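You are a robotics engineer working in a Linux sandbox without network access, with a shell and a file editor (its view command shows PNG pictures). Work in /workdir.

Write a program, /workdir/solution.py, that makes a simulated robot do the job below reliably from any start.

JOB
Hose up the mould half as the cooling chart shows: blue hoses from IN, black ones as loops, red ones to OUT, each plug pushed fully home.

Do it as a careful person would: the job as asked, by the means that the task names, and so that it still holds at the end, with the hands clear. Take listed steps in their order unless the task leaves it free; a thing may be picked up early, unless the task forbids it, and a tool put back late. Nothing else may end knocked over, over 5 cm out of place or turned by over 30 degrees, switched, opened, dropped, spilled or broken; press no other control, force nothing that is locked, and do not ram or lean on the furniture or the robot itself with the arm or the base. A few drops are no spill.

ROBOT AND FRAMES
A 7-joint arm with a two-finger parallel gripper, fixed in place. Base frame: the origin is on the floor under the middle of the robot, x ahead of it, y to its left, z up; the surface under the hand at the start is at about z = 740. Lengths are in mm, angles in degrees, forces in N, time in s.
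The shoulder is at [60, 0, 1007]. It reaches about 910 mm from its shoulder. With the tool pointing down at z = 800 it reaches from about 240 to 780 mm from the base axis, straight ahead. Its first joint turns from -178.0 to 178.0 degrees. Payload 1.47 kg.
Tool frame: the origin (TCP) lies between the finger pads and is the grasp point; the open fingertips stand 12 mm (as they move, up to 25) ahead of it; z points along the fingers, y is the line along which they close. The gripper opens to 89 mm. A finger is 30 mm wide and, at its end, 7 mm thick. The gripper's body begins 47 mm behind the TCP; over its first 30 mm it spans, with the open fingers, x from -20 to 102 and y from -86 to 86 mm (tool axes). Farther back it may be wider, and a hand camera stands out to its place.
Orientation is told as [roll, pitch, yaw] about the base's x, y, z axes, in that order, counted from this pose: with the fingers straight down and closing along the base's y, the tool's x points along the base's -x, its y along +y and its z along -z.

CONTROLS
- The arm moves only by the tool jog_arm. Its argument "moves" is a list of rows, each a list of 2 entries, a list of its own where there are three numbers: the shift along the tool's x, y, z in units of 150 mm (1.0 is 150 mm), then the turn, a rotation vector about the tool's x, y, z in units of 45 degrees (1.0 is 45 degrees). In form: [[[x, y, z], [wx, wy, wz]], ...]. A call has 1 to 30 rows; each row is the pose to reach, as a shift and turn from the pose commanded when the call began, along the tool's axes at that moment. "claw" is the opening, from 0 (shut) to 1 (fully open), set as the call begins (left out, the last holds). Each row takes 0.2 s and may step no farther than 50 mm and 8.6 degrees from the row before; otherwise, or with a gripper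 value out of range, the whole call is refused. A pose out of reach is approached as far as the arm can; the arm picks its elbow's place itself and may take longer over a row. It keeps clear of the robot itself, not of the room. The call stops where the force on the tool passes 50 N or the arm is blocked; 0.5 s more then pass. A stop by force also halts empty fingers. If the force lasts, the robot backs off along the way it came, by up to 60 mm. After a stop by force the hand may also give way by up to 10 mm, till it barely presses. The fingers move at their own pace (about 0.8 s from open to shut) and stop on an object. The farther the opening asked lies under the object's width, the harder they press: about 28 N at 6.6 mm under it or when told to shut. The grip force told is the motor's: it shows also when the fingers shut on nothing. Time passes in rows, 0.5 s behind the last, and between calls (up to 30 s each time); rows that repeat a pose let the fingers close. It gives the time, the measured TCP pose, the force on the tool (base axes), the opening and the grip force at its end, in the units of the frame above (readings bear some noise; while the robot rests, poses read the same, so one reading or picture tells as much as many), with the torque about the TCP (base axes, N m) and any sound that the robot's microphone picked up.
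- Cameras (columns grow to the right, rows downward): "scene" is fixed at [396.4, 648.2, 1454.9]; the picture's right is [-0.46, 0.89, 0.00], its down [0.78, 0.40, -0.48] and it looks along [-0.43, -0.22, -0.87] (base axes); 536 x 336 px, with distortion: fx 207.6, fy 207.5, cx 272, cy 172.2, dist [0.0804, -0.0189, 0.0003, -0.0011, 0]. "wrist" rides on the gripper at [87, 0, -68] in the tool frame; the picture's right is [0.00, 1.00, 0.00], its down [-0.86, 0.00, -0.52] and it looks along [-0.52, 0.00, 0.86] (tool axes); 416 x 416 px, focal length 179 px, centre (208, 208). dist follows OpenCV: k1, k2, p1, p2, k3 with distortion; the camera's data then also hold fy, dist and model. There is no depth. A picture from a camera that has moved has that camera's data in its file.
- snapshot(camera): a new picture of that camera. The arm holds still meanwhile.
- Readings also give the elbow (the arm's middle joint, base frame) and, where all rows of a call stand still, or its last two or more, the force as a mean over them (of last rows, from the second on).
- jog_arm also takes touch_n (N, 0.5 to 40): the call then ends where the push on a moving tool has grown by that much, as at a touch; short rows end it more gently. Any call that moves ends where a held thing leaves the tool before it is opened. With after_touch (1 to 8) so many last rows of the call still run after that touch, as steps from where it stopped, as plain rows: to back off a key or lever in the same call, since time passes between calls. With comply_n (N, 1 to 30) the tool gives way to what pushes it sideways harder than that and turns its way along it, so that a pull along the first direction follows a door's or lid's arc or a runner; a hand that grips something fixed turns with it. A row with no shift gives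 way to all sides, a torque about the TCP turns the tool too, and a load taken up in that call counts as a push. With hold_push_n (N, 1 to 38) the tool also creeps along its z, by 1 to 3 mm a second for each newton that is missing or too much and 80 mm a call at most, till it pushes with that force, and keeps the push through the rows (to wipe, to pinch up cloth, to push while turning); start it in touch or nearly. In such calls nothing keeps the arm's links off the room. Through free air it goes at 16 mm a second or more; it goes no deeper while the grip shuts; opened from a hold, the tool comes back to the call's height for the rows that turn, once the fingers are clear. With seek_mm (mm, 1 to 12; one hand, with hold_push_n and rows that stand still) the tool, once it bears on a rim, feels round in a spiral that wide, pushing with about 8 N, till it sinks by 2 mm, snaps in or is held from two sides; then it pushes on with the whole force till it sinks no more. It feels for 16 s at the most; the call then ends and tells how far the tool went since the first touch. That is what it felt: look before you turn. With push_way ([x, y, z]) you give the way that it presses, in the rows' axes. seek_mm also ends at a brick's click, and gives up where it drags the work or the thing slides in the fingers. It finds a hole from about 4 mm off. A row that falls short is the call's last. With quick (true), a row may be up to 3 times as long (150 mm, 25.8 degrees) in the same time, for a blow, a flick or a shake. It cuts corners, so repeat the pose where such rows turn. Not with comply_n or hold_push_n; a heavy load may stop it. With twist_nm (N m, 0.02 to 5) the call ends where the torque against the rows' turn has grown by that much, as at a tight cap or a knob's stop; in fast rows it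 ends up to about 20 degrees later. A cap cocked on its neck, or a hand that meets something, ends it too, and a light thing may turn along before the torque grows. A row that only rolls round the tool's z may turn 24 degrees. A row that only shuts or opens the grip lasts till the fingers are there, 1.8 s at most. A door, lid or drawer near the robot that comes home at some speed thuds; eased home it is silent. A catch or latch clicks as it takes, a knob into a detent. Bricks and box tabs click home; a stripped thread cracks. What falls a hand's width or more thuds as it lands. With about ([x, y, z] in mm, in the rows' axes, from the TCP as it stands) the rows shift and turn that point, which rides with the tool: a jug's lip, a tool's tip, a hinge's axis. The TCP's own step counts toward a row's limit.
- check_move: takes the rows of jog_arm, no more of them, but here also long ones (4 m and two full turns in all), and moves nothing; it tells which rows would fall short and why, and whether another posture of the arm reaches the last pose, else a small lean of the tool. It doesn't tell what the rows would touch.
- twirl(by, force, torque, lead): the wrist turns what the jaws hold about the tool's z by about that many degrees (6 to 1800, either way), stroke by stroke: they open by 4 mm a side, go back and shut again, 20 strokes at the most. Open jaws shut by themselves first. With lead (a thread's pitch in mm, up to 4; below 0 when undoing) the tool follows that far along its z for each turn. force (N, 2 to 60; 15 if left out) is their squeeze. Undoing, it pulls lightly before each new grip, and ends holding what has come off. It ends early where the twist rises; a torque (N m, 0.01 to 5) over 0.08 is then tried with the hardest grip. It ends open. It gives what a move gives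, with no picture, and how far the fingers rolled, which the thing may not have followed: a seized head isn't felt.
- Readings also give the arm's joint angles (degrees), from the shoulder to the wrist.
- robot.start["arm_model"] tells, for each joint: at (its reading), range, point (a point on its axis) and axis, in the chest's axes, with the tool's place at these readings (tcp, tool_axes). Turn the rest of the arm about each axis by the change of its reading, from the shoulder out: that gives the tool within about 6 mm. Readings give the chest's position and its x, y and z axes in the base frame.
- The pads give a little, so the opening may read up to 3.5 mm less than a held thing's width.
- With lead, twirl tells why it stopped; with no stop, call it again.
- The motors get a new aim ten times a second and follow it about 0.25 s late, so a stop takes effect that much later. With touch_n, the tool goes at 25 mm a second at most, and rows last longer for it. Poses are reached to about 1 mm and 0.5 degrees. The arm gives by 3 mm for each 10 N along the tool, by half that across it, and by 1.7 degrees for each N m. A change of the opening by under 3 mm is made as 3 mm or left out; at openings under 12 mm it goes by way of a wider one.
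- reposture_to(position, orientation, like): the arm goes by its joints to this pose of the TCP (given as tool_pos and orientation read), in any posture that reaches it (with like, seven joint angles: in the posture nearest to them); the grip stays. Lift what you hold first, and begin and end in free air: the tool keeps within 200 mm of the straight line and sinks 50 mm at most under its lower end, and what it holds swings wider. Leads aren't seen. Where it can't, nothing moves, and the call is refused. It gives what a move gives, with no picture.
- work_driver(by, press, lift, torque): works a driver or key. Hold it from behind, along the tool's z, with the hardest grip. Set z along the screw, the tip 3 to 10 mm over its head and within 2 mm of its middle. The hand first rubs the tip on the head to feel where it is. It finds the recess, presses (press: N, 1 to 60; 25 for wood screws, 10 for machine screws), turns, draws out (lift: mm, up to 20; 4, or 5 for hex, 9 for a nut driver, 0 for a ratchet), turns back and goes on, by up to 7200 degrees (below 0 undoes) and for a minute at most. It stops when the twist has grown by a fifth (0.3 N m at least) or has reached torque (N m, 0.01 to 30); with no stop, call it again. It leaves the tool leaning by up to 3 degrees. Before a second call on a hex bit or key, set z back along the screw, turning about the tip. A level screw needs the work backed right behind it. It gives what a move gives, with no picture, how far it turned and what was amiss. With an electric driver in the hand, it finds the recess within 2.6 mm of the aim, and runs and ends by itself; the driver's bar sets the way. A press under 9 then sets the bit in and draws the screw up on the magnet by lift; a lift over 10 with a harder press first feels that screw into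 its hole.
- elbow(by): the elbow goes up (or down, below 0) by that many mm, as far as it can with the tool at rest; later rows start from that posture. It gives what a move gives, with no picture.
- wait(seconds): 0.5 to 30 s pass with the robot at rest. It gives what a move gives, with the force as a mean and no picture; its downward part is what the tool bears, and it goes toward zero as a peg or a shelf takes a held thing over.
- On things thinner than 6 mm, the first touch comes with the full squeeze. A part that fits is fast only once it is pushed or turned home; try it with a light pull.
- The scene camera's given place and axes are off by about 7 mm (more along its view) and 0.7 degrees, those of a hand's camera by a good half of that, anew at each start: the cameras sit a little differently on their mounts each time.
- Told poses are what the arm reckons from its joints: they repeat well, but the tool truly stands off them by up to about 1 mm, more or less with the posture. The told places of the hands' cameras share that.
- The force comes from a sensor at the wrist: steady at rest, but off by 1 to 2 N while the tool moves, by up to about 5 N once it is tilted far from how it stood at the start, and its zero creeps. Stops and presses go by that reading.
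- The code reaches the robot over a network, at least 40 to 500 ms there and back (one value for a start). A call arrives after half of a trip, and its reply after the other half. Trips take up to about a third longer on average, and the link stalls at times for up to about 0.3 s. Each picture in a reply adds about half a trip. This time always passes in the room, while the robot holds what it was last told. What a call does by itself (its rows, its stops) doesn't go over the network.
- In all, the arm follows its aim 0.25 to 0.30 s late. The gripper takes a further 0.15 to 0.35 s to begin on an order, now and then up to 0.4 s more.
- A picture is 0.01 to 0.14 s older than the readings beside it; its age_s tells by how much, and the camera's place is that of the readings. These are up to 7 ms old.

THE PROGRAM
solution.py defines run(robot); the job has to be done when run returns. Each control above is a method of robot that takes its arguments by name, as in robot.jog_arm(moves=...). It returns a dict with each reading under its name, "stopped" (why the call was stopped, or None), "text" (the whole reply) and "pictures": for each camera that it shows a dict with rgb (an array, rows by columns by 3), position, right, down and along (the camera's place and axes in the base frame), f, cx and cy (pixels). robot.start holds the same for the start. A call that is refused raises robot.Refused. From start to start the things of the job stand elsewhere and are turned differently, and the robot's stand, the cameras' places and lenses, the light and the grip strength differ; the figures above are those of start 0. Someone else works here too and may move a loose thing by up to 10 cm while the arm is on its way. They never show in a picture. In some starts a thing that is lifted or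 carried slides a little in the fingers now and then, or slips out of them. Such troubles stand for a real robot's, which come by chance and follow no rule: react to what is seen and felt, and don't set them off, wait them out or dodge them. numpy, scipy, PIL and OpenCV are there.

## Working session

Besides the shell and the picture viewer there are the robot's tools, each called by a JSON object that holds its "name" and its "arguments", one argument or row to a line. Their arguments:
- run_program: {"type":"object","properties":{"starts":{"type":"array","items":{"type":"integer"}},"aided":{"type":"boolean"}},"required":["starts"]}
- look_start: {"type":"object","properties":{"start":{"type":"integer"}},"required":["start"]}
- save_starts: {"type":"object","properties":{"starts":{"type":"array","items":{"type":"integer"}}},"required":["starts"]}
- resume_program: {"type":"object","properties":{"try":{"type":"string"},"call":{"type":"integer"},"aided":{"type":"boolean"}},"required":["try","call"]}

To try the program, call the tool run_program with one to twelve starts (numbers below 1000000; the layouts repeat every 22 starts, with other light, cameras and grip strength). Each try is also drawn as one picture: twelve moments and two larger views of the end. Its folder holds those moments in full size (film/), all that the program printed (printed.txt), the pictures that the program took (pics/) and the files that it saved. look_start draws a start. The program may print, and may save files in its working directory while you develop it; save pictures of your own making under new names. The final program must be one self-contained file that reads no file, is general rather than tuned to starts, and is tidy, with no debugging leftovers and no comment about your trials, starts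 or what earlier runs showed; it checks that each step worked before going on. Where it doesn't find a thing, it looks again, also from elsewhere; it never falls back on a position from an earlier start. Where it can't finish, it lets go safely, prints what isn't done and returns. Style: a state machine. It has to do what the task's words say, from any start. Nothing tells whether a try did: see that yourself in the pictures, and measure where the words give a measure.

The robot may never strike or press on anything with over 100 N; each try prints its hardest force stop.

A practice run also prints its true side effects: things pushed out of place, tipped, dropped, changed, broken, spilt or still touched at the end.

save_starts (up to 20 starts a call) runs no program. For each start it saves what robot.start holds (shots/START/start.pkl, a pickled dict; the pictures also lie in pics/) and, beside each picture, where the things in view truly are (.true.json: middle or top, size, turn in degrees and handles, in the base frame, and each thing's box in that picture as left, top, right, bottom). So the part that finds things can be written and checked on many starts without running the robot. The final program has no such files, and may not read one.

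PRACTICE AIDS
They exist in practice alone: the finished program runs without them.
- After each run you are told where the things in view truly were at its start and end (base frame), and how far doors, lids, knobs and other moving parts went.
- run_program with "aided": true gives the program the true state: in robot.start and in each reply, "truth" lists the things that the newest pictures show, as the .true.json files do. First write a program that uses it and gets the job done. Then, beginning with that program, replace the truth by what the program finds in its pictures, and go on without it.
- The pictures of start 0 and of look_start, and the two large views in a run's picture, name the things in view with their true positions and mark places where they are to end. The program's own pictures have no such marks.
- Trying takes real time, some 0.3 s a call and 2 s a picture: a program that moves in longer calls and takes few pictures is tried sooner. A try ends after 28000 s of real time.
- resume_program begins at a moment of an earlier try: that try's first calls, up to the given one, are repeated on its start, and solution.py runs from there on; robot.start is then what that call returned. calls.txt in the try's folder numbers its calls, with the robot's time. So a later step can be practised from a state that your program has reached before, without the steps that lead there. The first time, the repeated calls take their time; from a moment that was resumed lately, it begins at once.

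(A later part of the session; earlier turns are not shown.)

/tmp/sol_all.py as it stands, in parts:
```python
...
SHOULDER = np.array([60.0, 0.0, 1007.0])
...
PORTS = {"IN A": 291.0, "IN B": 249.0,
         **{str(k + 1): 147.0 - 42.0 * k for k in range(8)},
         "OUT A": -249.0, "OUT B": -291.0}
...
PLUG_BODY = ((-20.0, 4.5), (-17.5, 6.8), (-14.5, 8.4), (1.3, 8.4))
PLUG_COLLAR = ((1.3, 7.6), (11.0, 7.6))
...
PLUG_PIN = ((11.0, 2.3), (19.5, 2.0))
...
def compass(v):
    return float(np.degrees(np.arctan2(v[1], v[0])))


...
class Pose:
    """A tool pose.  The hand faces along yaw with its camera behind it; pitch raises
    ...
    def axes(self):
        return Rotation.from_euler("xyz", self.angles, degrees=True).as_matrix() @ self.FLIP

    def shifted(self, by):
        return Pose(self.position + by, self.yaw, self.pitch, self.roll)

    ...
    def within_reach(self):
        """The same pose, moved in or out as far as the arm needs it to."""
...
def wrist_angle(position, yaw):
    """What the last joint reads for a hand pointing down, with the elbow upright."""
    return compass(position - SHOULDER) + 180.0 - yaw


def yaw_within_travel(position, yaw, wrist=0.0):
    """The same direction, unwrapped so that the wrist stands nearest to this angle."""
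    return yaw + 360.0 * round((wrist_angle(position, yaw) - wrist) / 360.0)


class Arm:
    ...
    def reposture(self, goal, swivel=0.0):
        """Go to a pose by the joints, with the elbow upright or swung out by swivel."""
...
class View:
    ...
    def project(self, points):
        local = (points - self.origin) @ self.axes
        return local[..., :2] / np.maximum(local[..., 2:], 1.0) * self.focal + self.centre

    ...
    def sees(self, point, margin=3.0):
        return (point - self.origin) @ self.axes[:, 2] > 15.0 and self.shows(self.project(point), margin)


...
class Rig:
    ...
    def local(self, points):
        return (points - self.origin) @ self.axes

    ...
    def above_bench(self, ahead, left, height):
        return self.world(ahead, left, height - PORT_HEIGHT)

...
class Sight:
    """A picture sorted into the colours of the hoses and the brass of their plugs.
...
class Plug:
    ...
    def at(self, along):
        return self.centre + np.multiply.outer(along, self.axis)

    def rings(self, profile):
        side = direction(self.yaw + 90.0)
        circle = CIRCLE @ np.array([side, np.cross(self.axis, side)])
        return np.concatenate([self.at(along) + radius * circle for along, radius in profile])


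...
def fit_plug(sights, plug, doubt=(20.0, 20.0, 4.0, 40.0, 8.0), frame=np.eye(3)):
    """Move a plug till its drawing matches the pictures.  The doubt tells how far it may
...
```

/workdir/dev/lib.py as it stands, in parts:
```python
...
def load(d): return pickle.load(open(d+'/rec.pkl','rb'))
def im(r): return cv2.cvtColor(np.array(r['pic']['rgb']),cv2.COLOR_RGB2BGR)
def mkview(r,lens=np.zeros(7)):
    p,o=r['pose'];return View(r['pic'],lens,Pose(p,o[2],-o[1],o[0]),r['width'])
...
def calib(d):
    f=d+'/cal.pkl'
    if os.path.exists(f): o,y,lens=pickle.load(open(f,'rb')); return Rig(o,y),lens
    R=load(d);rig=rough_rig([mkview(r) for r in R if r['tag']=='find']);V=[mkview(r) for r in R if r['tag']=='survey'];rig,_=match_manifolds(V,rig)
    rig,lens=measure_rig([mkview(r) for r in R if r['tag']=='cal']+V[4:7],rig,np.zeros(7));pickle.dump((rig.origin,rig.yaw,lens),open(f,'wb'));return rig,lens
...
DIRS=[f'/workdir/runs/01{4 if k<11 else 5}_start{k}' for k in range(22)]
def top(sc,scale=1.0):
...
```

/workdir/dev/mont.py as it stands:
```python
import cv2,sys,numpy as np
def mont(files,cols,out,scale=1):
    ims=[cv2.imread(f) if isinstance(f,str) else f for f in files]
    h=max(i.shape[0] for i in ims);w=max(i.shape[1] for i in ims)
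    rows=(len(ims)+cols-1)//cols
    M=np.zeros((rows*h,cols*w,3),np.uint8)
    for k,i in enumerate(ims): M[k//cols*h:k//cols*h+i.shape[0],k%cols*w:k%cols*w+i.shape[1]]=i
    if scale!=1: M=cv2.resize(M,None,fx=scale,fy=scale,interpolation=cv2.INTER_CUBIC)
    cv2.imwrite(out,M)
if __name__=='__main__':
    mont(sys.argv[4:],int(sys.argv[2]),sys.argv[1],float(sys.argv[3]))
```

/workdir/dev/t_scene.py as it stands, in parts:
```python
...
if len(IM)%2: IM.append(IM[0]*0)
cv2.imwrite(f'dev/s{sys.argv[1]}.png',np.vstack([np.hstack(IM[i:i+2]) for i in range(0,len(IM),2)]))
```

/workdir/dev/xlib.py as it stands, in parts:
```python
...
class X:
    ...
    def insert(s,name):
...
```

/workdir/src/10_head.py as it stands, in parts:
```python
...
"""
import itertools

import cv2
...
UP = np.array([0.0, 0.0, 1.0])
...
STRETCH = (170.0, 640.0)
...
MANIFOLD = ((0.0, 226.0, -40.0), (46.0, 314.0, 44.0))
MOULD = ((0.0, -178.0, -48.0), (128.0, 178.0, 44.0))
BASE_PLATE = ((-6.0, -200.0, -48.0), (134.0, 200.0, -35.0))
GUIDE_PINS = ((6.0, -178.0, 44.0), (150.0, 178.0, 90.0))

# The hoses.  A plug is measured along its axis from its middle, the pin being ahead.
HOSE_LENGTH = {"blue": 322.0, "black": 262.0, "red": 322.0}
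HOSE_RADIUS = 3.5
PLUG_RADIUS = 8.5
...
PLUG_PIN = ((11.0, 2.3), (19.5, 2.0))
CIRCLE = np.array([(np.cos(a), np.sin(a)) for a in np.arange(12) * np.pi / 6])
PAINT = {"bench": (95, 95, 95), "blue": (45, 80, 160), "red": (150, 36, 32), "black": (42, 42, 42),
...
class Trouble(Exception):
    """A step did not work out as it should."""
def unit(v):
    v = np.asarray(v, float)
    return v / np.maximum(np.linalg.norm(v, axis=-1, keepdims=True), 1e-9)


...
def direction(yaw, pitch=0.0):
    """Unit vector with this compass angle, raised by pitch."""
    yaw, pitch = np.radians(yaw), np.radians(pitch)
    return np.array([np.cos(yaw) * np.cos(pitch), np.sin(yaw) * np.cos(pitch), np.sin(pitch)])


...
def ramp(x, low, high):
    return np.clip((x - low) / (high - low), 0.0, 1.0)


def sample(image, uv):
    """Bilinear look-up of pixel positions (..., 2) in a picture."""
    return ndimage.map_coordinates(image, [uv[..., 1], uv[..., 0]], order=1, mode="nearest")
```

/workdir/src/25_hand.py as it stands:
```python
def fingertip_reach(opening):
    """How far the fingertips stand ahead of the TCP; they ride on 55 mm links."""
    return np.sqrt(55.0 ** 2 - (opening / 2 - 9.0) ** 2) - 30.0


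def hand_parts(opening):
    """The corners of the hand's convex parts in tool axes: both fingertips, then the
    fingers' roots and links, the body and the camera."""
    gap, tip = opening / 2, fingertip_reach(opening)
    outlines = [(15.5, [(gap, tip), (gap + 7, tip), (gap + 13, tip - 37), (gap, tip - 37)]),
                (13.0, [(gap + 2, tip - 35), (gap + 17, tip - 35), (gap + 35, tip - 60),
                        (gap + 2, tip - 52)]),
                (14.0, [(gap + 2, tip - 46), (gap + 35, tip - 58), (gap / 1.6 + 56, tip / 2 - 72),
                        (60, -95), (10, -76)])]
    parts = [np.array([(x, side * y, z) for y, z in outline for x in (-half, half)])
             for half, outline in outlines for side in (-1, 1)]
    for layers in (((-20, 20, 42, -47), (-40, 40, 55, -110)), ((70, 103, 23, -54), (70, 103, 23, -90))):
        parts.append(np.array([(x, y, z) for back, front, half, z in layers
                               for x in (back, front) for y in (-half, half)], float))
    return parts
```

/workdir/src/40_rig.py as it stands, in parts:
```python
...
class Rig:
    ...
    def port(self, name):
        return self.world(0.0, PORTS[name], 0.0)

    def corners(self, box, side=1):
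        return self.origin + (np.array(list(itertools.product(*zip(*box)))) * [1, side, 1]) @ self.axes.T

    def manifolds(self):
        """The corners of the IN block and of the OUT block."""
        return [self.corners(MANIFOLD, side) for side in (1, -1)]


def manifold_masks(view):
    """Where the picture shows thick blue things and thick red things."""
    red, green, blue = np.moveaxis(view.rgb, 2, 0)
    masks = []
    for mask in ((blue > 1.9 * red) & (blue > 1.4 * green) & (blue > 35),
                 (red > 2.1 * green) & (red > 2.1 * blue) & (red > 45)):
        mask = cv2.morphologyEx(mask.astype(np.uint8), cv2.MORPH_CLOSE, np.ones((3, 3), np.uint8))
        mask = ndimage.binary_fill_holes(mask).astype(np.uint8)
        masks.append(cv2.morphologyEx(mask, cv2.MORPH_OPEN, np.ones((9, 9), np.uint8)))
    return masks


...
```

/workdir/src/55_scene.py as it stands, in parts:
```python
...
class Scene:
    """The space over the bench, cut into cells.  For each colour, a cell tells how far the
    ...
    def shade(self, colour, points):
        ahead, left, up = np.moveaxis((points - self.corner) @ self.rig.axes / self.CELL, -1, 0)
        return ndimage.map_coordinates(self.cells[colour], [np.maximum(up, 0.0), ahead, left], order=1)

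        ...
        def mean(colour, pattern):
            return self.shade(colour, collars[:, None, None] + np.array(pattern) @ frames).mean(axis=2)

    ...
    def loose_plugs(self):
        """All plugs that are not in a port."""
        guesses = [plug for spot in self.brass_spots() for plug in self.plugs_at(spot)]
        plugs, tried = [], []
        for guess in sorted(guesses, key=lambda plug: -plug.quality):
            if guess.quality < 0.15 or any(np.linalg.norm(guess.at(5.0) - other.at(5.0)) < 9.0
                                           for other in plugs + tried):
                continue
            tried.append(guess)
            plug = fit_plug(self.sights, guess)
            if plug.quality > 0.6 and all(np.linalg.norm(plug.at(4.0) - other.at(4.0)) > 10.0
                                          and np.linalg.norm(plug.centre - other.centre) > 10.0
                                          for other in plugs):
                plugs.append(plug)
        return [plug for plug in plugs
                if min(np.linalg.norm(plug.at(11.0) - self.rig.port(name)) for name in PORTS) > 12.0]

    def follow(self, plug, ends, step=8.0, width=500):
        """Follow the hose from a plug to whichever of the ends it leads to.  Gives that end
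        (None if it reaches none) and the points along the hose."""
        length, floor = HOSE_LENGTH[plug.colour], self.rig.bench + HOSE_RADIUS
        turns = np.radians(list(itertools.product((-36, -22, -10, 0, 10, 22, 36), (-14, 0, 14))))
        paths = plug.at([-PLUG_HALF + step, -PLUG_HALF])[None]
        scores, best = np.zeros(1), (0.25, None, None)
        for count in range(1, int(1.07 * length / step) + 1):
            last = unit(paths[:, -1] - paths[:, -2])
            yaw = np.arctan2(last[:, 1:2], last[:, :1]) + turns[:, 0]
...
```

View /workdir/start0/pics/000_scene.png

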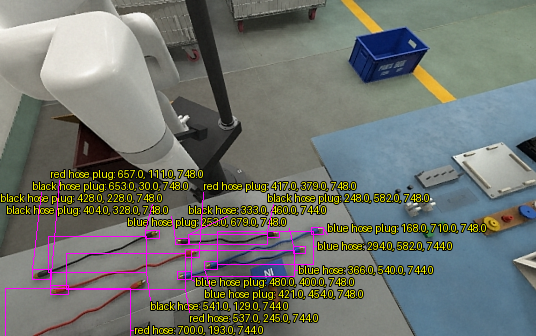

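View /workdir/dev/s0.png

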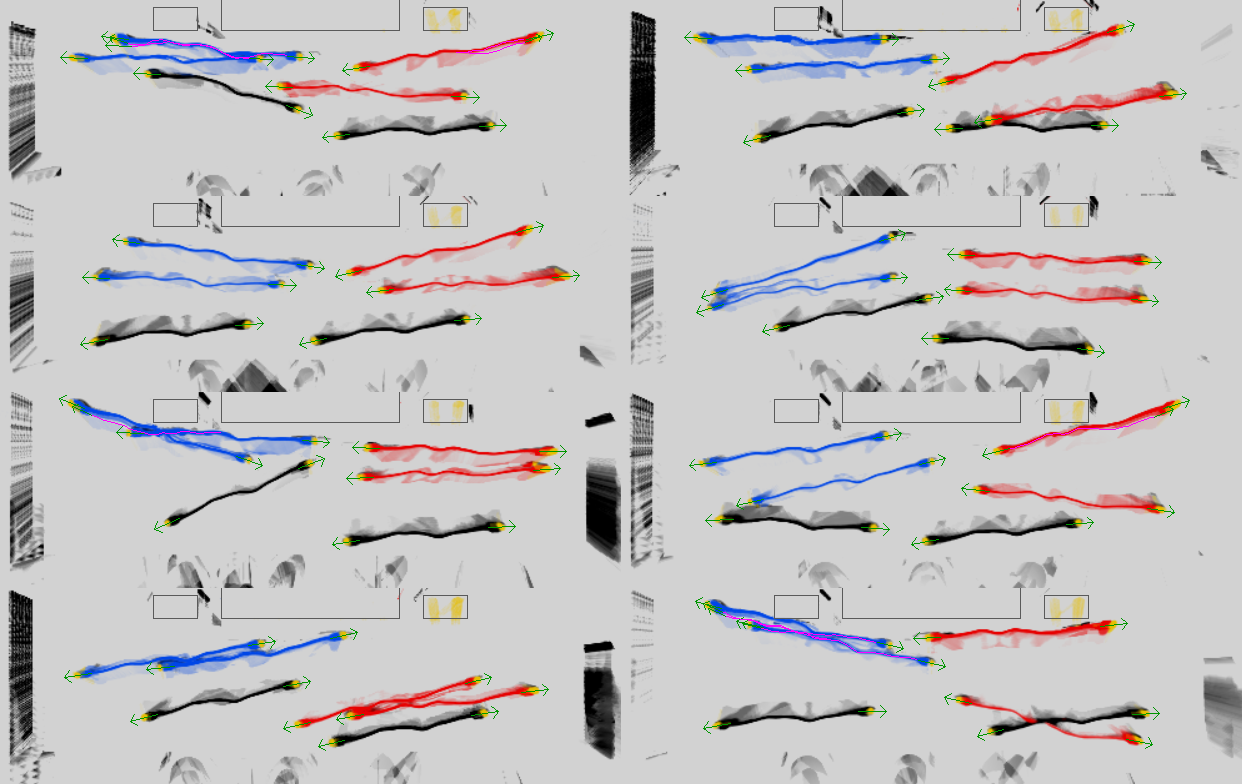

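View /workdir/dev/s8.png

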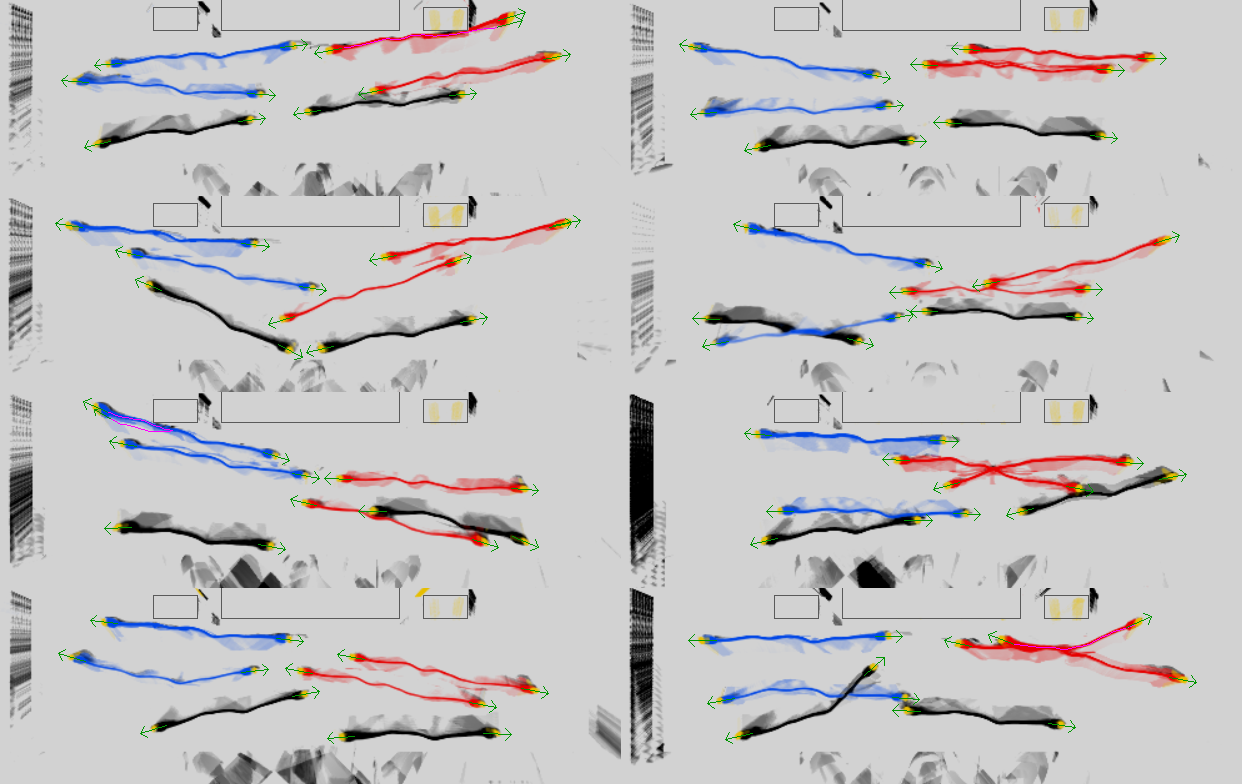

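View /workdir/dev/s16.png

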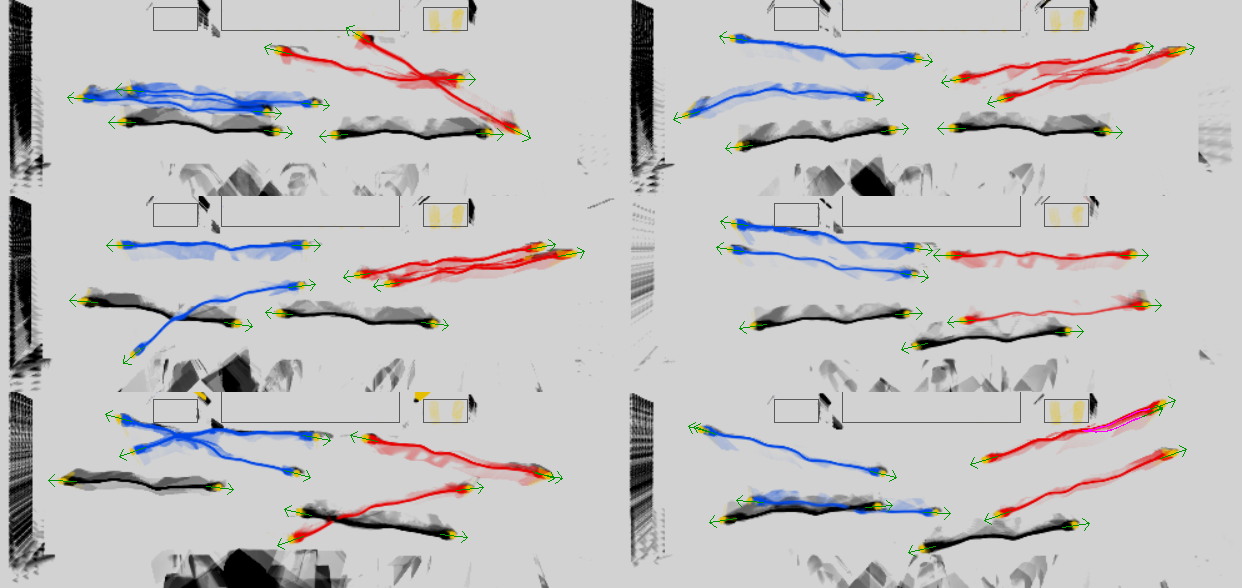

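```bash
cd /workdir && head -c 1500 runs/015_start12/calls.txt; echo; cat > /tmp/t.py <<'E'
import sys; sys.path.insert(0,'/workdir/dev')
from lib import *
for k in range(22):
    rig,lens=calib(DIRS[k]);s=rig.local(SHOULDER)
    print(k,s.round(),[int(Pose(rig.above_bench(-19,PORTS[n],66),rig.yaw+180).stretch) for n in ('IN A','OUT B')],end=' | ')
I=[]
for k in (0,3,6,12,14,20):
    R=load(DIRS[k]);I.append(im([r for r in R if r['tag']=='chart'][0]))
mont(I,3,'dev/a.png')
E
python3 /tmp/t.py
```

```text
1 2.6 s reposture_to
2 2.9 s snapshot
3 5.9 s jog_arm
4 6.2 s snapshot
5 8.4 s jog_arm
6 8.7 s snapshot
7 11.1 s jog_arm
8 11.4 s snapshot
9 13.6 s jog_arm
10 13.9 s snapshot
11 15.7 s jog_arm
12 16.1 s snapshot
13 18.5 s jog_arm
14 18.8 s snapshot
15 21.2 s jog_arm
16 21.5 s snapshot
17 26.4 s jog_arm
18 26.7 s snapshot
19 28.8 s jog_arm
20 29.1 s snapshot
21 31.2 s jog_arm
22 31.6 s snapshot
23 34.0 s jog_arm
24 36.2 s jog_arm
25 36.5 s snapshot
26 38.9 s jog_arm
27 44.1 s jog_arm
28 48.5 s jog_arm
29 50.5 s jog_arm
30 50.8 s snapshot
31 53.2 s jog_arm
32 55.4 s jog_arm
33 55.7 s snapshot
34 58.0 s jog_arm
35 58.3 s snapshot
36 60.0 s jog_arm
37 60.3 s snapshot

0 [-632.   42.  219.] [587, 623] | 1 [-582.   42.  220.] [541, 580] | 2 [-582.   41.  219.] [542, 579] | 3 [-582.   -8.  219.] [563, 556] | 4 [-581.  142.  219.] [508, 635] | 5 [-632.   -7.  220.] [607, 600] | 6 [-633.  142.  220.] [558, 676] | 7 [-615.  184.  220.] [531, 688] | 8 [-582.  -58.  218.] [588, 535] | 9 [-632.   -7.  220.] [607, 601] | 10 [-582.   -9.  219.] [563, 555] | 11 [-631.   -8.  220.] [607, 600] | 12 [-582.   42.  220.] [542, 580] | 13 [-533.   92.  220.] [477, 566] | 14 [-532.   -8.  219.] [520, 512] | 15 [-582.   -8.  220.] [563, 556] | 16 [-582.   42.  219.] [541, 580] | 17 [-532.   91.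  219.] [477, 566] | 18 [-532.  142.  220.] [460, 597] | 19 [-582.  -58.  217.] [588, 535] | 20 [-465.   85.  218.] [417, 509] | 21 [-582.   -8.  219.] [563, 556] | 
```

View /workdir/dev/a.png

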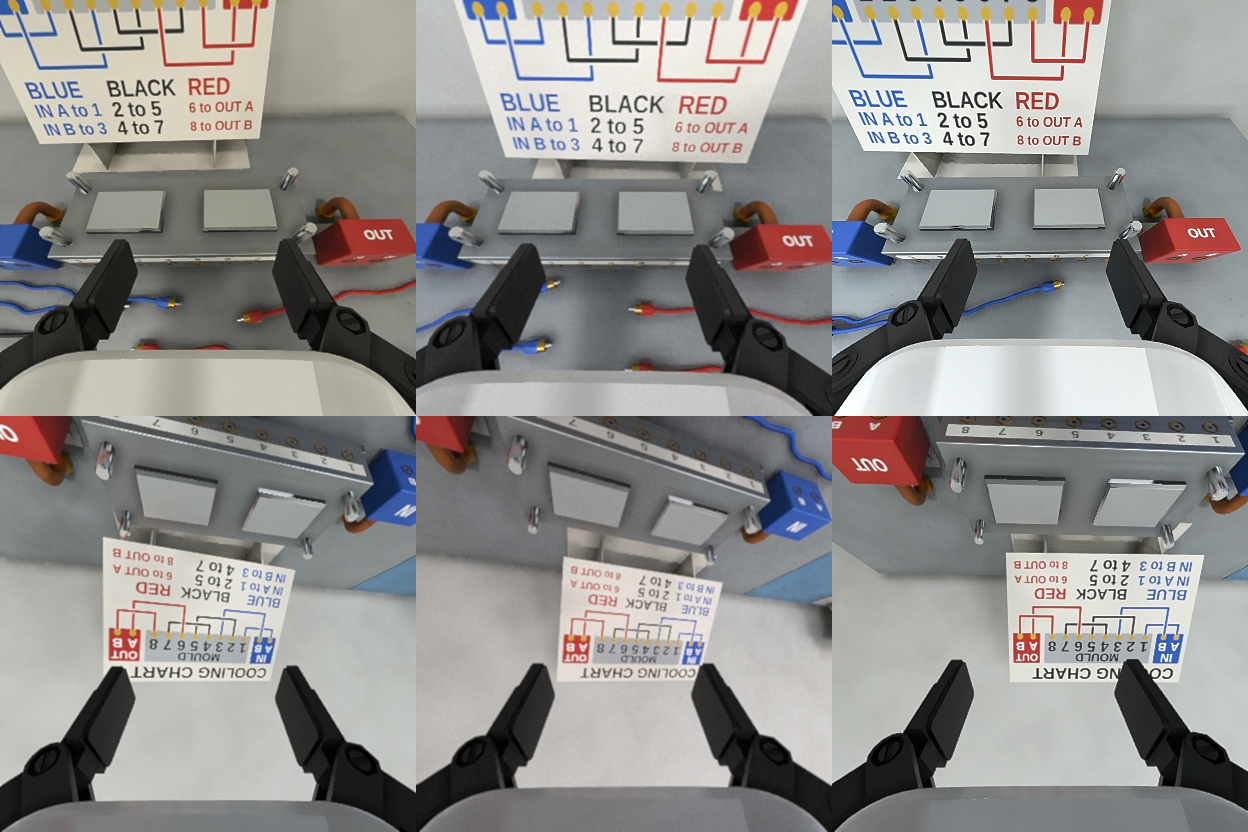

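```bash
cd /workdir
cat > /tmp/t.py <<'E'
import sys; sys.path.insert(0,'/workdir/dev')
from lib import *
st=pickle.load(open('shots/0/start.pkl','rb'));print(st['arm_model']['range'])
rig,lens=calib('runs/010_start2');I=[]
for d in ('runs/011_start2','runs/012_start2'):
  for r in load(d):
    if r['width']<20:
        v=mkview(r,lens);S=Sight(v,rig);P=v.pose
        T=[(t['name'].split()[0],np.array(t['centre'])) for t in r['truth'] or [] if 'plug' in t['name']]
        n,t=min(T,key=lambda c:np.linalg.norm(c[1]-P.position))
        ax=P.axes[:,0];g=Plug(n,P.position+P.axes@[9,0,17.5],compass(ax),np.degrees(np.arcsin(ax[2])))
        q=fit_plug([S],g,doubt=(3,1,3,3,10),frame=P.axes)
        print(r['tag'],n,((q.centre-P.position)@P.axes).round(1),round(q.pitch),round(q.quality,2),'true',((t-P.position)@P.axes).round(1),r['width'])
        J=cv2.resize(im(r)[170:290,148:268],None,fx=3.4,fy=3.4,interpolation=cv2.INTER_CUBIC)
        g=Plug(n,t,compass(ax),0)
        for prof in (PLUG_BODY[:1],PLUG_BODY[-1:],PLUG_COLLAR[-1:],PLUG_PIN[-1:]):
            uv=(v.project(g.rings(prof))-[148,170]+.5)*3.4-.5
            for u in uv: cv2.circle(J,u.round().astype(int).tolist(),1,(0,255,0),-1)
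        I.append(J)
mont(I[:3]+I[-3:],3,'dev/a.png')
E
python3 /tmp/t.py
```

```text
[[-175.0, 175.0], [-116.0, 118.0], [-175.0, 175.0], [-3.0, 181.0], [-175.0, 175.0], [-95.0, 178.0], [-175.0, 175.0]]
gripped blue [ 9.3 -0.1 19.9] 5 0.83 true [10.4  0.4 17.2] 16.8
lifted blue [ 6.8 -0.4 22. ] 7 0.81 true [10.7 -0.  17.2] 16.8
turned blue [ 7.1 -0.2 21.5] 9 0.92 true [ 9.8  1.  17.5] 16.8
before blue [ 4.9 -2.9 19.3] 28 0.0 true [10.4  1.  18.1] 16.8
after blue [ 6.8 -3.2 21.4] 44 0.0 true [10.   0.9 17.9] 16.8
gripped blue [ 9.6 -0.4 19.6] 9 0.79 true [10.7  0.3 16.4] 16.8
dangle blue [ 7.3 -1.  21.8] 14 0.81 true [10.2 -0.3 16.6] 16.8
dangle blue [ 7.7 -0.2 19.5] 4 0.69 true [10.6  0.3 16.6] 16.8
touch blue [ 7.9  0.  19.3] 1 0.72 true [10.5  0.4 17.3] 16.8
laid blue [ 7.1  0.1 20.7] 8 0.71 true [10.9  0.2 16.6] 16.8
turned blue [ 7.   0.1 20.7] 3 0.91 true [10.6  0.2 17. ] 16.8
gripped blue [ 8.3 -0.2 21.8] 19 0.94 true [ 8.9  0.3 17.7] 16.8
turned blue [ 5.4 -0.2 21.8] 2 0.82 true [ 9.4  0.4 17.9] 16.8
gripped blue [10.1 -0.2 19.1] 8 0.35 true [10.6  0.1 18.9] 15.6
```

View /workdir/dev/a.png

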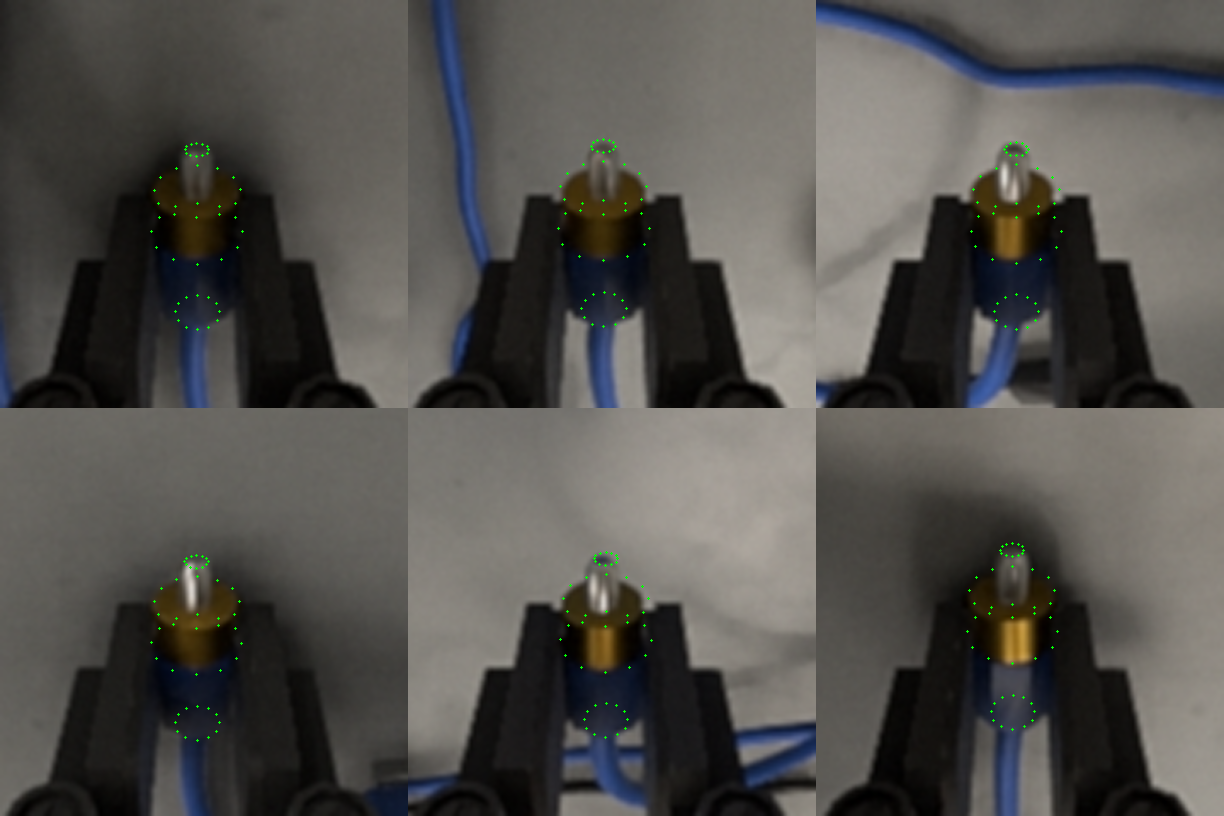

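```bash
cd /workdir && python3 - <<'E'
import re
def sub(f,a,b):
    s=open(f).read();assert a in s,(f,a);open(f,'w').write(s.replace(a,b,1))
sub('src/10_head.py','import itertools\n','import functools\nimport itertools\n')
sub('src/10_head.py','''GUIDE_PINS = ((6.0, -178.0, 44.0), (150.0, 178.0, 90.0))
''','''MOULD_TOP = ((20.0, -140.0, 44.0), (128.0, 140.0, 53.0))
GUIDE_PIN = ((13.0, 151.0, 44.0), (115.0, 165.0, 86.0))
PIPE = ((46.0, 178.0, -48.0), (150.0, 300.0, 44.0))
CHART_BEHIND = 268.0
BENCH_FRONT = -238.0
TRAVEL_HEIGHT = 200.0
''')
sub('src/10_head.py','''CIRCLE =''','''GRIP_BEHIND, GRIP_DEPTH = 10.5, 17.5
CIRCLE =''')
sub('src/25_hand.py','''    return parts
''','''    return parts


@functools.lru_cache(maxsize=None)
def hand_points(opening):
    """Points all over the hand, in tool axes."""
    shares = np.linspace(0.0, 1.0, 7)[:, None]
    return np.concatenate([a + shares * (b - a) for part in hand_parts(opening)
                           for a, b in itertools.combinations(part, 2)])
''')
sub('src/40_rig.py','''        return [self.corners(MANIFOLD, side) for side in (1, -1)]
''','''        return [self.corners(MANIFOLD, side) for side in (1, -1)]

    def clearance(self, pose, opening):
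        """How near the hand comes to the rig."""
        points = self.local(pose.position + hand_points(opening) @ pose.axes.T)
        points[:, 1] = np.abs(points[:, 1])
        low, high = np.array([MOULD, MOULD_TOP, BASE_PLATE, GUIDE_PIN, MANIFOLD, PIPE]).swapaxes(0, 1)
        outside = np.maximum(low - points[:, None], points[:, None] - high).clip(0.0)
        return np.sqrt((outside ** 2).sum(axis=2).min())

    def seated(self, colour, name):
        """A plug as it sits home in a port."""
        return Plug(colour, self.port(name) - 10.0 * self.inward, self.yaw)
''')
sub('src/55_scene.py','''            plug = fit_plug(self.sights, guess)
            if plug.quality > 0.6 and all(np.linalg.norm(plug.at(4.0) - other.at(4.0)) > 10.0
                                          and np.linalg.norm(plug.centre - other.centre) > 10.0
                                          for other in plugs):
                plugs.append(plug)
        return [plug for plug in plugs
                if min(np.linalg.norm(plug.at(11.0) - self.rig.port(name)) for name in PORTS) > 12.0]
''','''            plug = fit_plug(self.sights, guess)
            if plug.quality > 0.6:
                plugs.append(plug)
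        distinct = []
        for plug in sorted(plugs, key=lambda plug: 0.003 * plug.centre[2] - plug.quality):
            if not any(self.look_alike(plug, other) for other in distinct):
                distinct.append(plug)
        return [plug for plug in distinct
                if min(np.linalg.norm(plug.at(11.0) - self.rig.port(name)) for name in PORTS) > 12.0]

    def look_alike(self, plug, other):
        """Whether two plugs have their collars at one place, as the nearest view has it."""
        view = min((s.view for s in self.sights if s.view.sees(plug.centre)),
                   key=lambda view: np.linalg.norm(view.origin - plug.centre))
        across = np.cross(unit(plug.at(4.0) - view.origin), other.at(4.0) - plug.at(4.0))
        return np.linalg.norm(across) < 9.0 or np.linalg.norm(plug.centre - other.centre) < 10.0
''')
open('src/55_scene.py','a').write('''
    def forget(self, path):
        """Take a hose out of the scene, as it is about to be moved."""
        cells = ((path - self.corner) @ self.rig.axes / self.CELL)[:, 1::-1].round().astype(np.int32)
        mask = cv2.polylines(np.zeros(self.cells["any"].shape[1:], np.uint8), [cells], False, 1, 6)
        self.cells["any"][:, mask > 0] = 0.0

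    def crowding(self, pose, opening, inner):
        """The share of the ground beside a thing of half-width inner, out to the backs of
        the fingers, on which something lies in the way of the hand coming down."""
        across = np.linspace(inner + 3.5, opening / 2 + 8.0, 5)
        columns = np.array([(x, side * y, fingertip_reach(opening) - 1.5)
                            for x in np.linspace(-16.0, 16.0, 9) for y in across for side in (-1, 1)])
        rise = np.arange(0.0, 64.0, 3.0)[:, None, None] * [0.0, 0.0, -1.0]
        taken = self.shade("any", pose.position + (columns + rise) @ pose.axes.T).max(axis=0)
        return float(ramp(taken, 0.6, 0.9).mean())
''')
open('src/60_chart.py','w').write('''

# ---------------------------------------------------------------------------- the chart

class Link:
    """One hose of the chart: its colour and its two ports."""

    def __init__(self, colour, *ports):
        self.colour, self.ports = colour, ports

    def __str__(self):
        return f"{self.colour} hose from {self.ports[0]} to {self.ports[1]}"


def chart_dots(rgb):
    """The row of yellow dots that stand for the ports, from left to right."""
    red, green, blue = np.moveaxis(rgb, 2, 0)
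    yellow = (green > 1.35 * blue) & (green > 0.62 * red) & (red > green) & (red > 70)
    _, _, boxes, middles = cv2.connectedComponentsWithStats(yellow.astype(np.uint8))
    dots = middles[(boxes[:, 4] > 15) & (boxes[:, 2:4].max(axis=1) < 24)]
    row = dots[:0]
    for a, b in itertools.combinations(dots, 2):
        along = unit(b - a)
        in_line = dots[np.abs((dots - a) @ [-along[1], along[0]]) < 4.0]
        if abs(along[1]) < 0.25 and len(in_line) > len(row):
            row = in_line
    if len(row) != len(PORTS):
        raise Trouble("the chart's row of ports was not seen")
    return row[np.argsort(row[:, 0])]


def pairings(items):
    if not items:
        yield []
    for other in items[1:]:
        for rest in pairings([item for item in items[1:] if item != other]):
            yield [(items[0], other)] + rest


def read_links(view, rig):
    """Read the chart: from each dot a line runs down, across and up to another dot."""
    up, left = np.mgrid[330.0:40.0:-1.0, 330.0:-330.0:-1.0]
    uv = view.project(rig.origin + np.dstack([np.full_like(up, CHART_BEHIND), left, up]) @ rig.axes.T)
    rgb = cv2.remap(view.rgb, uv.astype(np.float32), None, cv2.INTER_LINEAR)
    dots = chart_dots(rgb)
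    pitch = np.median(np.diff(dots[:, 0]))
    paper = cv2.morphologyEx(rgb.mean(axis=2), cv2.MORPH_CLOSE, np.ones((21, 21), np.uint8)) + 1.0
    dark = ndimage.maximum_filter(ramp(1.0 - rgb.min(axis=2) / paper, 0.15, 0.4), 3)
    warmth = ndimage.gaussian_filter((rgb[..., 0] - rgb[..., 2]) / paper, 1.0)

    def ink(a, b):
        return sample(dark, np.linspace(a, b, int(np.linalg.norm(b - a)) + 1))

    def best_line(pair):
        """The inked length of the line that joins two dots best, and its weakest part."""
        a, b = dots[list(pair)]
        lines = []
        for depth in np.arange(0.7 * pitch, 4.5 * pitch):
            parts = [ink(p + [0.0, 0.4 * pitch], p + [0.0, depth]) for p in (a, b)]
            parts.append(ink(a + [0.0, depth], b + [0.0, depth]))
            lines.append((np.sum(4.0 * np.concatenate(parts) - 3.0), min(part.mean() for part in parts)))
        return max(lines)

    tints = [sample(warmth, dot + np.outer(np.linspace(0.5, 0.8, 5), [0.0, pitch])).mean() for dot in dots]
    colours = ["red" if tint > 0.12 else "blue" if tint < -0.12 else "black" for tint in tints]
    names, links = list(PORTS), []
    for colour, manifold in (("blue", "IN"), ("black", None), ("red", "OUT")):
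        own = [k for k in range(len(dots)) if colours[k] == colour]
        lines = {pair: best_line(pair) for pair in itertools.combinations(own, 2)}
        for pair in max(pairings(own), key=lambda pairs: sum(lines[p][0] for p in pairs), default=[]):
            ports = [names[k] for k in pair]
            blocks = [port.split()[0] for port in ports if not port.isdigit()]
            if lines[pair][1] > 0.7 and blocks == ([manifold] if manifold else []):
                links.append(Link(colour, *ports))
    if 2 * len(links) != len(PORTS):
        raise Trouble("the chart's lines could not be followed")
    return links
''')
open('src/70_plan.py','w').write('''

# ---------------------------------------------------------------------------- planning

class Grip:
    """A way to take hold of a point of a hose or plug, with what speaks against it."""

    def __init__(self, scene, point, radius, yaw, pitch=0.0, roll=0.0, opening=30.0):
        rig, self.point, self.opening = scene.rig, point, opening
        yaw = yaw_within_travel(point, yaw)
        wrist = wrist_angle(point, yaw)
        pose = Pose(point, yaw + wrist - np.clip(wrist, -168.0, 168.0), pitch, roll)
        tool = pose.axes[:, 2]
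        lowest = (point - GRIP_DEPTH * tool + hand_points(opening) @ pose.axes.T)[:, 2].min()
        self.pose = pose.shifted(-tool * (GRIP_DEPTH + max(rig.bench + 1.3 - lowest, 0.0) / -tool[2]))
        self.cost = np.inf
        if self.pose.reachable:
            clearance = rig.clearance(self.pose, opening)
            if clearance > 3.0:
                self.cost = (10.0 * scene.crowding(self.pose, opening, radius)
                             + 0.5 * ramp(clearance, 12.0, 3.0) + 0.3 * ramp(abs(wrist), 150.0, 180.0)
                             + 0.4 * ramp(self.pose.stretch, 600.0, STRETCH[1]) + 0.03 * (30.0 - opening))


def cheapest(options):
    return min(options, key=lambda option: option.cost, default=None)


def firm_grip(scene, plug, openings=(30.0, 24.0)):
    """The grip by which a plug can be pushed home: square to it, the camera over its pin."""
    pitch = -plug.pitch if abs(plug.pitch) > 8.0 else 0.0
    grip = cheapest(Grip(scene, plug.at(-GRIP_BEHIND), PLUG_RADIUS, plug.yaw + 180.0, pitch, 0.0, opening)
                    for opening in openings)
    grip.cost += abs(pitch) / 50.0 + (np.inf if abs(pitch) > 38.0 else 0.0)
    grip.plug = plug
    return grip


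def resting_cost(scene, centre, yaw):
    """What speaks against taking a plug that comes to lie about here."""
    ahead, left, _ = scene.rig.local(centre)
    centre = scene.rig.above_bench(ahead, left, PLUG_RADIUS)
    grip = firm_grip(scene, Plug(None, centre, yaw), openings=(30.0,))
    around = np.mean([scene.crowding(grip.pose.shifted(along * direction(yaw)), 56.0, -3.5)
                      for along in (-12.0, 12.0)])
    return (0.3 * grip.cost + 8.0 * around + ramp(ahead, -110.0, -70.0)
            + ramp(grip.pose.stretch, 570.0, 620.0) + ramp(grip.pose.stretch, 210.0, STRETCH[0])
            + max(BENCH_FRONT - ahead, abs(left) - 500.0, 0.0) / 4.0)


class Hose:
    """A hose as it lies, traced from one plug.  That one may be seated in a port, and the
    other one may be out of sight."""

    def __init__(self, scene, plug, ends, port=None):
        self.colour, self.port = plug.colour, port
        far, path = scene.follow(plug, [end for end in ends if end is not plug])
        self.plugs = [end for end in (None if port else plug, far) if end]
        tail = path[-1] + np.outer([8.0, 16.0, 24.0, 32.0], far.axis if far else unit(path[-1] - path[-3]))
        self.path = np.concatenate([plug.at([12.0, 4.0, -4.0, -12.0]), path, tail])

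    def rough_grips(self, scene):
        """Grips that will do for dragging: a leaning one on a plug, or a pinch of the hose."""
        grips = []
        for plug, turn, pitch, roll in itertools.product(
                self.plugs, (0.0, 180.0), (0.0, -15.0, 15.0), (0.0, -9.0, 9.0, -17.0, 17.0)):
            grips.append(Grip(scene, plug.at(-7.0), PLUG_RADIUS, plug.yaw + turn, pitch, roll, 26.0))
            grips[-1].cost += (abs(pitch) + 2.0 * abs(roll)) / 40.0
        for k, turn, pitch in itertools.product(range(20 if self.port else 7, len(self.path) - 7, 2),
                                                (0.0, 180.0), (0.0, -12.0, 12.0)):
            yaw = compass(self.path[k + 2] - self.path[k - 2]) + turn
            grips.append(Grip(scene, self.path[k], HOSE_RADIUS, yaw, pitch, 0.0, 20.0))
            grips[-1].cost += abs(pitch) / 20.0 + min(len(self.path) - k, 99 if self.port else k) / 40.0
        return [grip for grip in grips if np.isfinite(grip.cost)]

    def dragged(self, point, shift):
        """Where the middles of the free plugs end, and how they point, if this point of the
        hose is moved.  The piece in the fingers moves with them and the rest trails it."""
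        held = int(np.linalg.norm(self.path - point, axis=1).argmin())
        if self.port and np.linalg.norm(point + shift - self.path[4]) > 8.0 * (held - 4) - 20.0:
            return []
        ends = []
        for part in [self.path[held:]] + ([] if self.port else [self.path[held::-1]]):
            chain = part[::-4][::-1].copy()
            for _ in range(12):
                chain[:2] += shift / 12.0
                for k in range(2, len(chain)):
                    chain[k] = chain[k - 1] + 32.0 * unit(chain[k] - chain[k - 1])
            way = unit(chain[-1] - chain[-2] if len(chain) > 1 else part[-1] - point)
            ends.append((chain[-1] - 12.0 * way, compass(way)))
        return ends


class Drag:
    """Moving a hose by a rough grip, so that one of its plugs can then be taken firmly."""

    def __init__(self, scene, hose, grip, shift):
        self.grip, self.shift, self.cost = grip, shift, np.inf
        way = [grip.pose.shifted(share * shift + 20.0 * UP) for share in (0.15, 0.4, 0.7)]
        way.append(grip.pose.shifted(shift))
        if (scene.rig.local(grip.point + shift)[0] > BENCH_FRONT
                and all(pose.reachable and scene.rig.clearance(pose, grip.opening) > 3.0 for pose in way)):
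            ends = [resting_cost(scene, *end) for end in hose.dragged(grip.point, shift)]
            self.cost = grip.cost + min(ends, default=np.inf) + np.linalg.norm(shift) / 200.0


def drags(scene, hose, grips):
    return [Drag(scene, hose, grip, length * direction(scene.rig.yaw + angle)) for grip in grips
            for length in (45.0, 85.0, 130.0) for angle in range(0, 360, 24)]


class Lay:
    """Laying a hanging hose down toward its first port, so that its free plug comes to rest
    where it can be taken, on the side of its second port."""

    def __init__(self, scene, colour, first, second, angle, others):
        rig, length = scene.rig, HOSE_LENGTH[colour]
        self.port = first
        heading = rig.yaw + 180.0 - np.sign(PORTS[second] - PORTS[first]) * angle

        def pose(out, height):
            position = rig.above_bench(-55.0, PORTS[first], height) + out * direction(heading)
            return Pose(position, yaw_within_travel(position, heading))

        self.hanging, self.touching = pose(length - 60.0, length + 75.0), pose(length - 60.0, length + 10.0)
        self.way = [pose((length - 60.0) * (1.0 - u),
                         110.0 + (length - 100.0) * np.sqrt(1.0 - u * u) * (1.0 - 0.35 * np.sin(np.pi * u)))
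                    for u in np.linspace(0.0, 1.0, 9)[1:]]
        self.way = [step.within_reach() for step in self.way]
        self.landing = pose(length, PLUG_RADIUS).position
        nearest = min([np.linalg.norm(plug.centre - self.landing) for plug in others], default=99.0)
        self.cost = (resting_cost(scene, self.landing, heading) + ramp(nearest, 70.0, 30.0)
                     + abs(angle - 58.0) / 80.0 + max(self.hanging.stretch - 615.0, 0.0) / 10.0)
        self.hanging, self.touching = self.hanging.within_reach(), self.touching.within_reach()


def lays(scene, link, others):
    return [Lay(scene, link.colour, *ports, angle, others)
            for ports in (link.ports, link.ports[::-1]) for angle in np.arange(44.0, 82.0, 3.0)]
''')
E
cat > dev/t_plan.py <<'E'
import sys,time; sys.path.insert(0,'/workdir/dev')
from lib import *
IM=[]
def rect(I,px,g,col):
    for s in (-1,1):
        P=g.pose.position+np.array([(x,s*y,25) for x,y in ((-15,g.opening/2),(15,g.opening/2),(15,g.opening/2+7),(-15,g.opening/2+7))])@g.pose.axes.T
        cv2.polylines(I,[px(P)],True,col,1)
for k in map(int,sys.argv[1:]):
    d=DIRS[k];R=load(d);rig,lens=calib(d);sc=Scene([Sight(mkview(r,lens),rig) for r in R if r['tag']=='survey'],rig);P=sc.loose_plugs()
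    I,px=top(sc,1.25);out=[]
    for c in HOSE_LENGTH:
        Q=[p for p in P if p.colour==c];H=[]
        for p in Q:
            if not any(p in h.plugs for h in H): H.append(Hose(sc,p,Q))
        for h in H:
            G=[firm_grip(sc,p) for p in h.plugs];g=cheapest(G);s=c[:3]+str([round(float(x.cost),1) for x in G])
            if g.cost<1.2: rect(I,px,g,(0,140,0))
            else:
                t=time.time();D=cheapest(drags(sc,h,sorted(h.rough_grips(sc),key=lambda g:g.cost)[:3]))
                if D is None: s+=' NONE'
                else:
                    s+=f' drag {D.grip.cost:.1f} {D.cost:.1f} o{D.grip.opening:.0f} p{D.grip.pose.pitch:.0f} r{D.grip.pose.roll:.0f}';rect(I,px,D.grip,(200,0,200))
                    cv2.arrowedLine(I,px(D.grip.point).tolist(),px(D.grip.point+D.shift).tolist(),(200,0,200),1)
            out.append(s)
    L=cheapest(lays(sc,Link('blue','IN A','1'),[p for p in P if p.colour=='blue']));cv2.circle(I,px(L.landing).tolist(),5,(0,120,255),2)
    print(k,len(P),*out,'lay',L.port,round(L.cost,1))
    cv2.putText(I,str(k),(5,45),0,.6,(0,0,0),2);IM.append(I[25:])
if len(IM)%2: IM.append(IM[0]*0)
cv2.imwrite(f'dev/s{sys.argv[1]}.png',np.vstack([np.hstack(IM[i:i+2]) for i in range(0,len(IM),2)]))
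E
(python3 dev/t_plan.py 0 1 2 3 4 5 6 7 > /tmp/a.txt & python3 dev/t_plan.py 8 9 10 11 12 13 14 15 > /tmp/b.txt; wait; python3 dev/t_plan.py 16 17 18 19 20 21 > /tmp/c.txt); cat /tmp/a.txt /tmp/b.txt /tmp/c.txt
```

```text
0 12 blu[0.3, inf] blu[0.3, inf] bla[0.0, 0.1] bla[0.0, 0.6] red[inf, 0.4] red[0.0, 0.9] lay IN A 0.0
1 12 blu[0.3, inf] blu[inf, 0.0] bla[0.1, 0.0] bla[0.0, 0.1] red[0.5, 0.0] red[0.6, 0.8] lay IN A 0.0
2 12 blu[0.1, 0.3] blu[0.5, 0.0] bla[0.0, 0.0] bla[0.0, 0.0] red[inf, 0.0] red[inf, 0.0] lay IN A 0.0
3 12 blu[inf, 2.2] drag 0.6 1.0 o20 p0 r0 blu[0.0, 1.2] bla[0.0, 0.7] bla[0.0, 0.0] red[0.0, inf] red[0.1, 0.0] lay 1 0.0
4 12 blu[0.2, 0.7] blu[1.9, inf] drag 1.4 2.0 o26 p-15 r-9 bla[0.0, 0.0] bla[0.1, 0.3] red[inf, inf] drag 1.0 1.6 o26 p0 r17 red[inf, 0.0] lay IN A 0.0
5 12 blu[inf, 0.4] blu[1.1, 0.0] bla[0.0, 0.0] bla[0.2, 0.0] red[inf, inf] drag 1.0 1.5 o26 p0 r-17 red[0.0, 0.0] lay IN A 0.1
6 12 blu[inf, 2.9] drag 1.5 2.5 o20 p0 r0 blu[inf, 0.0] bla[0.0, 0.0] bla[0.1, 0.6] red[inf, 2.0] drag 0.8 2.0 o20 p0 r0 red[0.1, 0.0] lay 1 0.0
7 12 blu[0.3, inf] blu[inf, 0.1] bla[0.0, 0.0] bla[0.2, inf] red[inf, inf] drag 2.2 2.7 o26 p0 r17 red[inf, 0.1] lay IN A 0.0
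8 12 blu[inf, 0.2] blu[0.0, 0.3] bla[0.0, 0.0] bla[0.0, 0.8] red[0.4, inf] red[0.1, 1.0] lay IN A 0.0
9 12 blu[0.0, inf] blu[0.0, 0.3] bla[0.0, 0.1] bla[0.4, 0.0] red[0.5, 0.5] red[0.4, inf] lay IN A 0.1
10 12 blu[inf, inf] drag 0.8 1.4 o26 p15 r0 blu[0.0, 0.6] bla[0.1, 0.1] bla[0.0, 0.6] red[inf, inf] drag 0.8 1.2 o26 p0 r-9 red[0.7, 0.0] lay 1 0.0
11 12 blu[inf, 0.4] blu[0.0, 0.3] bla[0.0, 0.0] bla[0.1, 0.0] red[inf, 0.6] red[0.0, 0.9] lay IN A 0.0
12 12 blu[0.7, inf] blu[0.1, 0.0] bla[0.0, 1.6] bla[0.1, 0.4] red[0.0, 0.0] red[0.0, 2.3] lay IN A 0.0
13 12 blu[0.0, 0.0] blu[inf, inf] drag 0.9 1.4 o26 p-15 r0 bla[0.1, 1.4] bla[0.0, 0.2] red[0.3, 0.0] red[2.0, 0.5] lay 1 0.0
14 12 blu[0.0, 0.0] blu[0.0, inf] bla[0.0, 0.0] bla[0.1, 0.3] red[0.0, 0.0] red[0.3, 0.0] lay IN A 0.0
15 12 blu[inf, 0.3] blu[0.4, 0.0] bla[0.1, 0.1] bla[0.0, 0.6] red[0.1, inf] red[0.1, inf] lay IN A 0.2
16 12 blu[0.0, 2.3] blu[4.0, 0.2] bla[0.0, 0.2] bla[0.2, 0.1] red[1.3, inf] drag 0.8 1.4 o20 p0 r0 red[inf, 0.2] lay IN A 0.0
17 12 blu[inf, 0.0] blu[0.0, 0.0] bla[0.0, 0.2] bla[0.0, 0.2] red[inf, 0.0] red[0.2, 0.0] lay IN A 0.0
18 12 blu[0.0, 0.0] blu[inf, 0.0] bla[0.0, 0.1] bla[0.0, 0.4] red[inf, 0.0] red[inf, 0.2] lay 1 0.0
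19 12 blu[inf, inf] drag 0.8 1.5 o26 p-15 r0 blu[0.0, 0.2] bla[0.0, 0.0] bla[0.0, 0.0] red[0.0, inf] red[0.2, 0.0] lay IN A 0.1
20 12 blu[inf, 0.0] blu[0.0, 0.1] bla[0.4, 0.0] bla[0.0, 0.0] red[0.0, inf] red[inf, 0.0] lay 1 0.0
21 12 blu[inf, 0.0] blu[0.0, 0.5] bla[0.1, 0.0] bla[0.0, 0.3] red[inf, 0.5] red[0.3, 0.0] lay IN A 0.3
```

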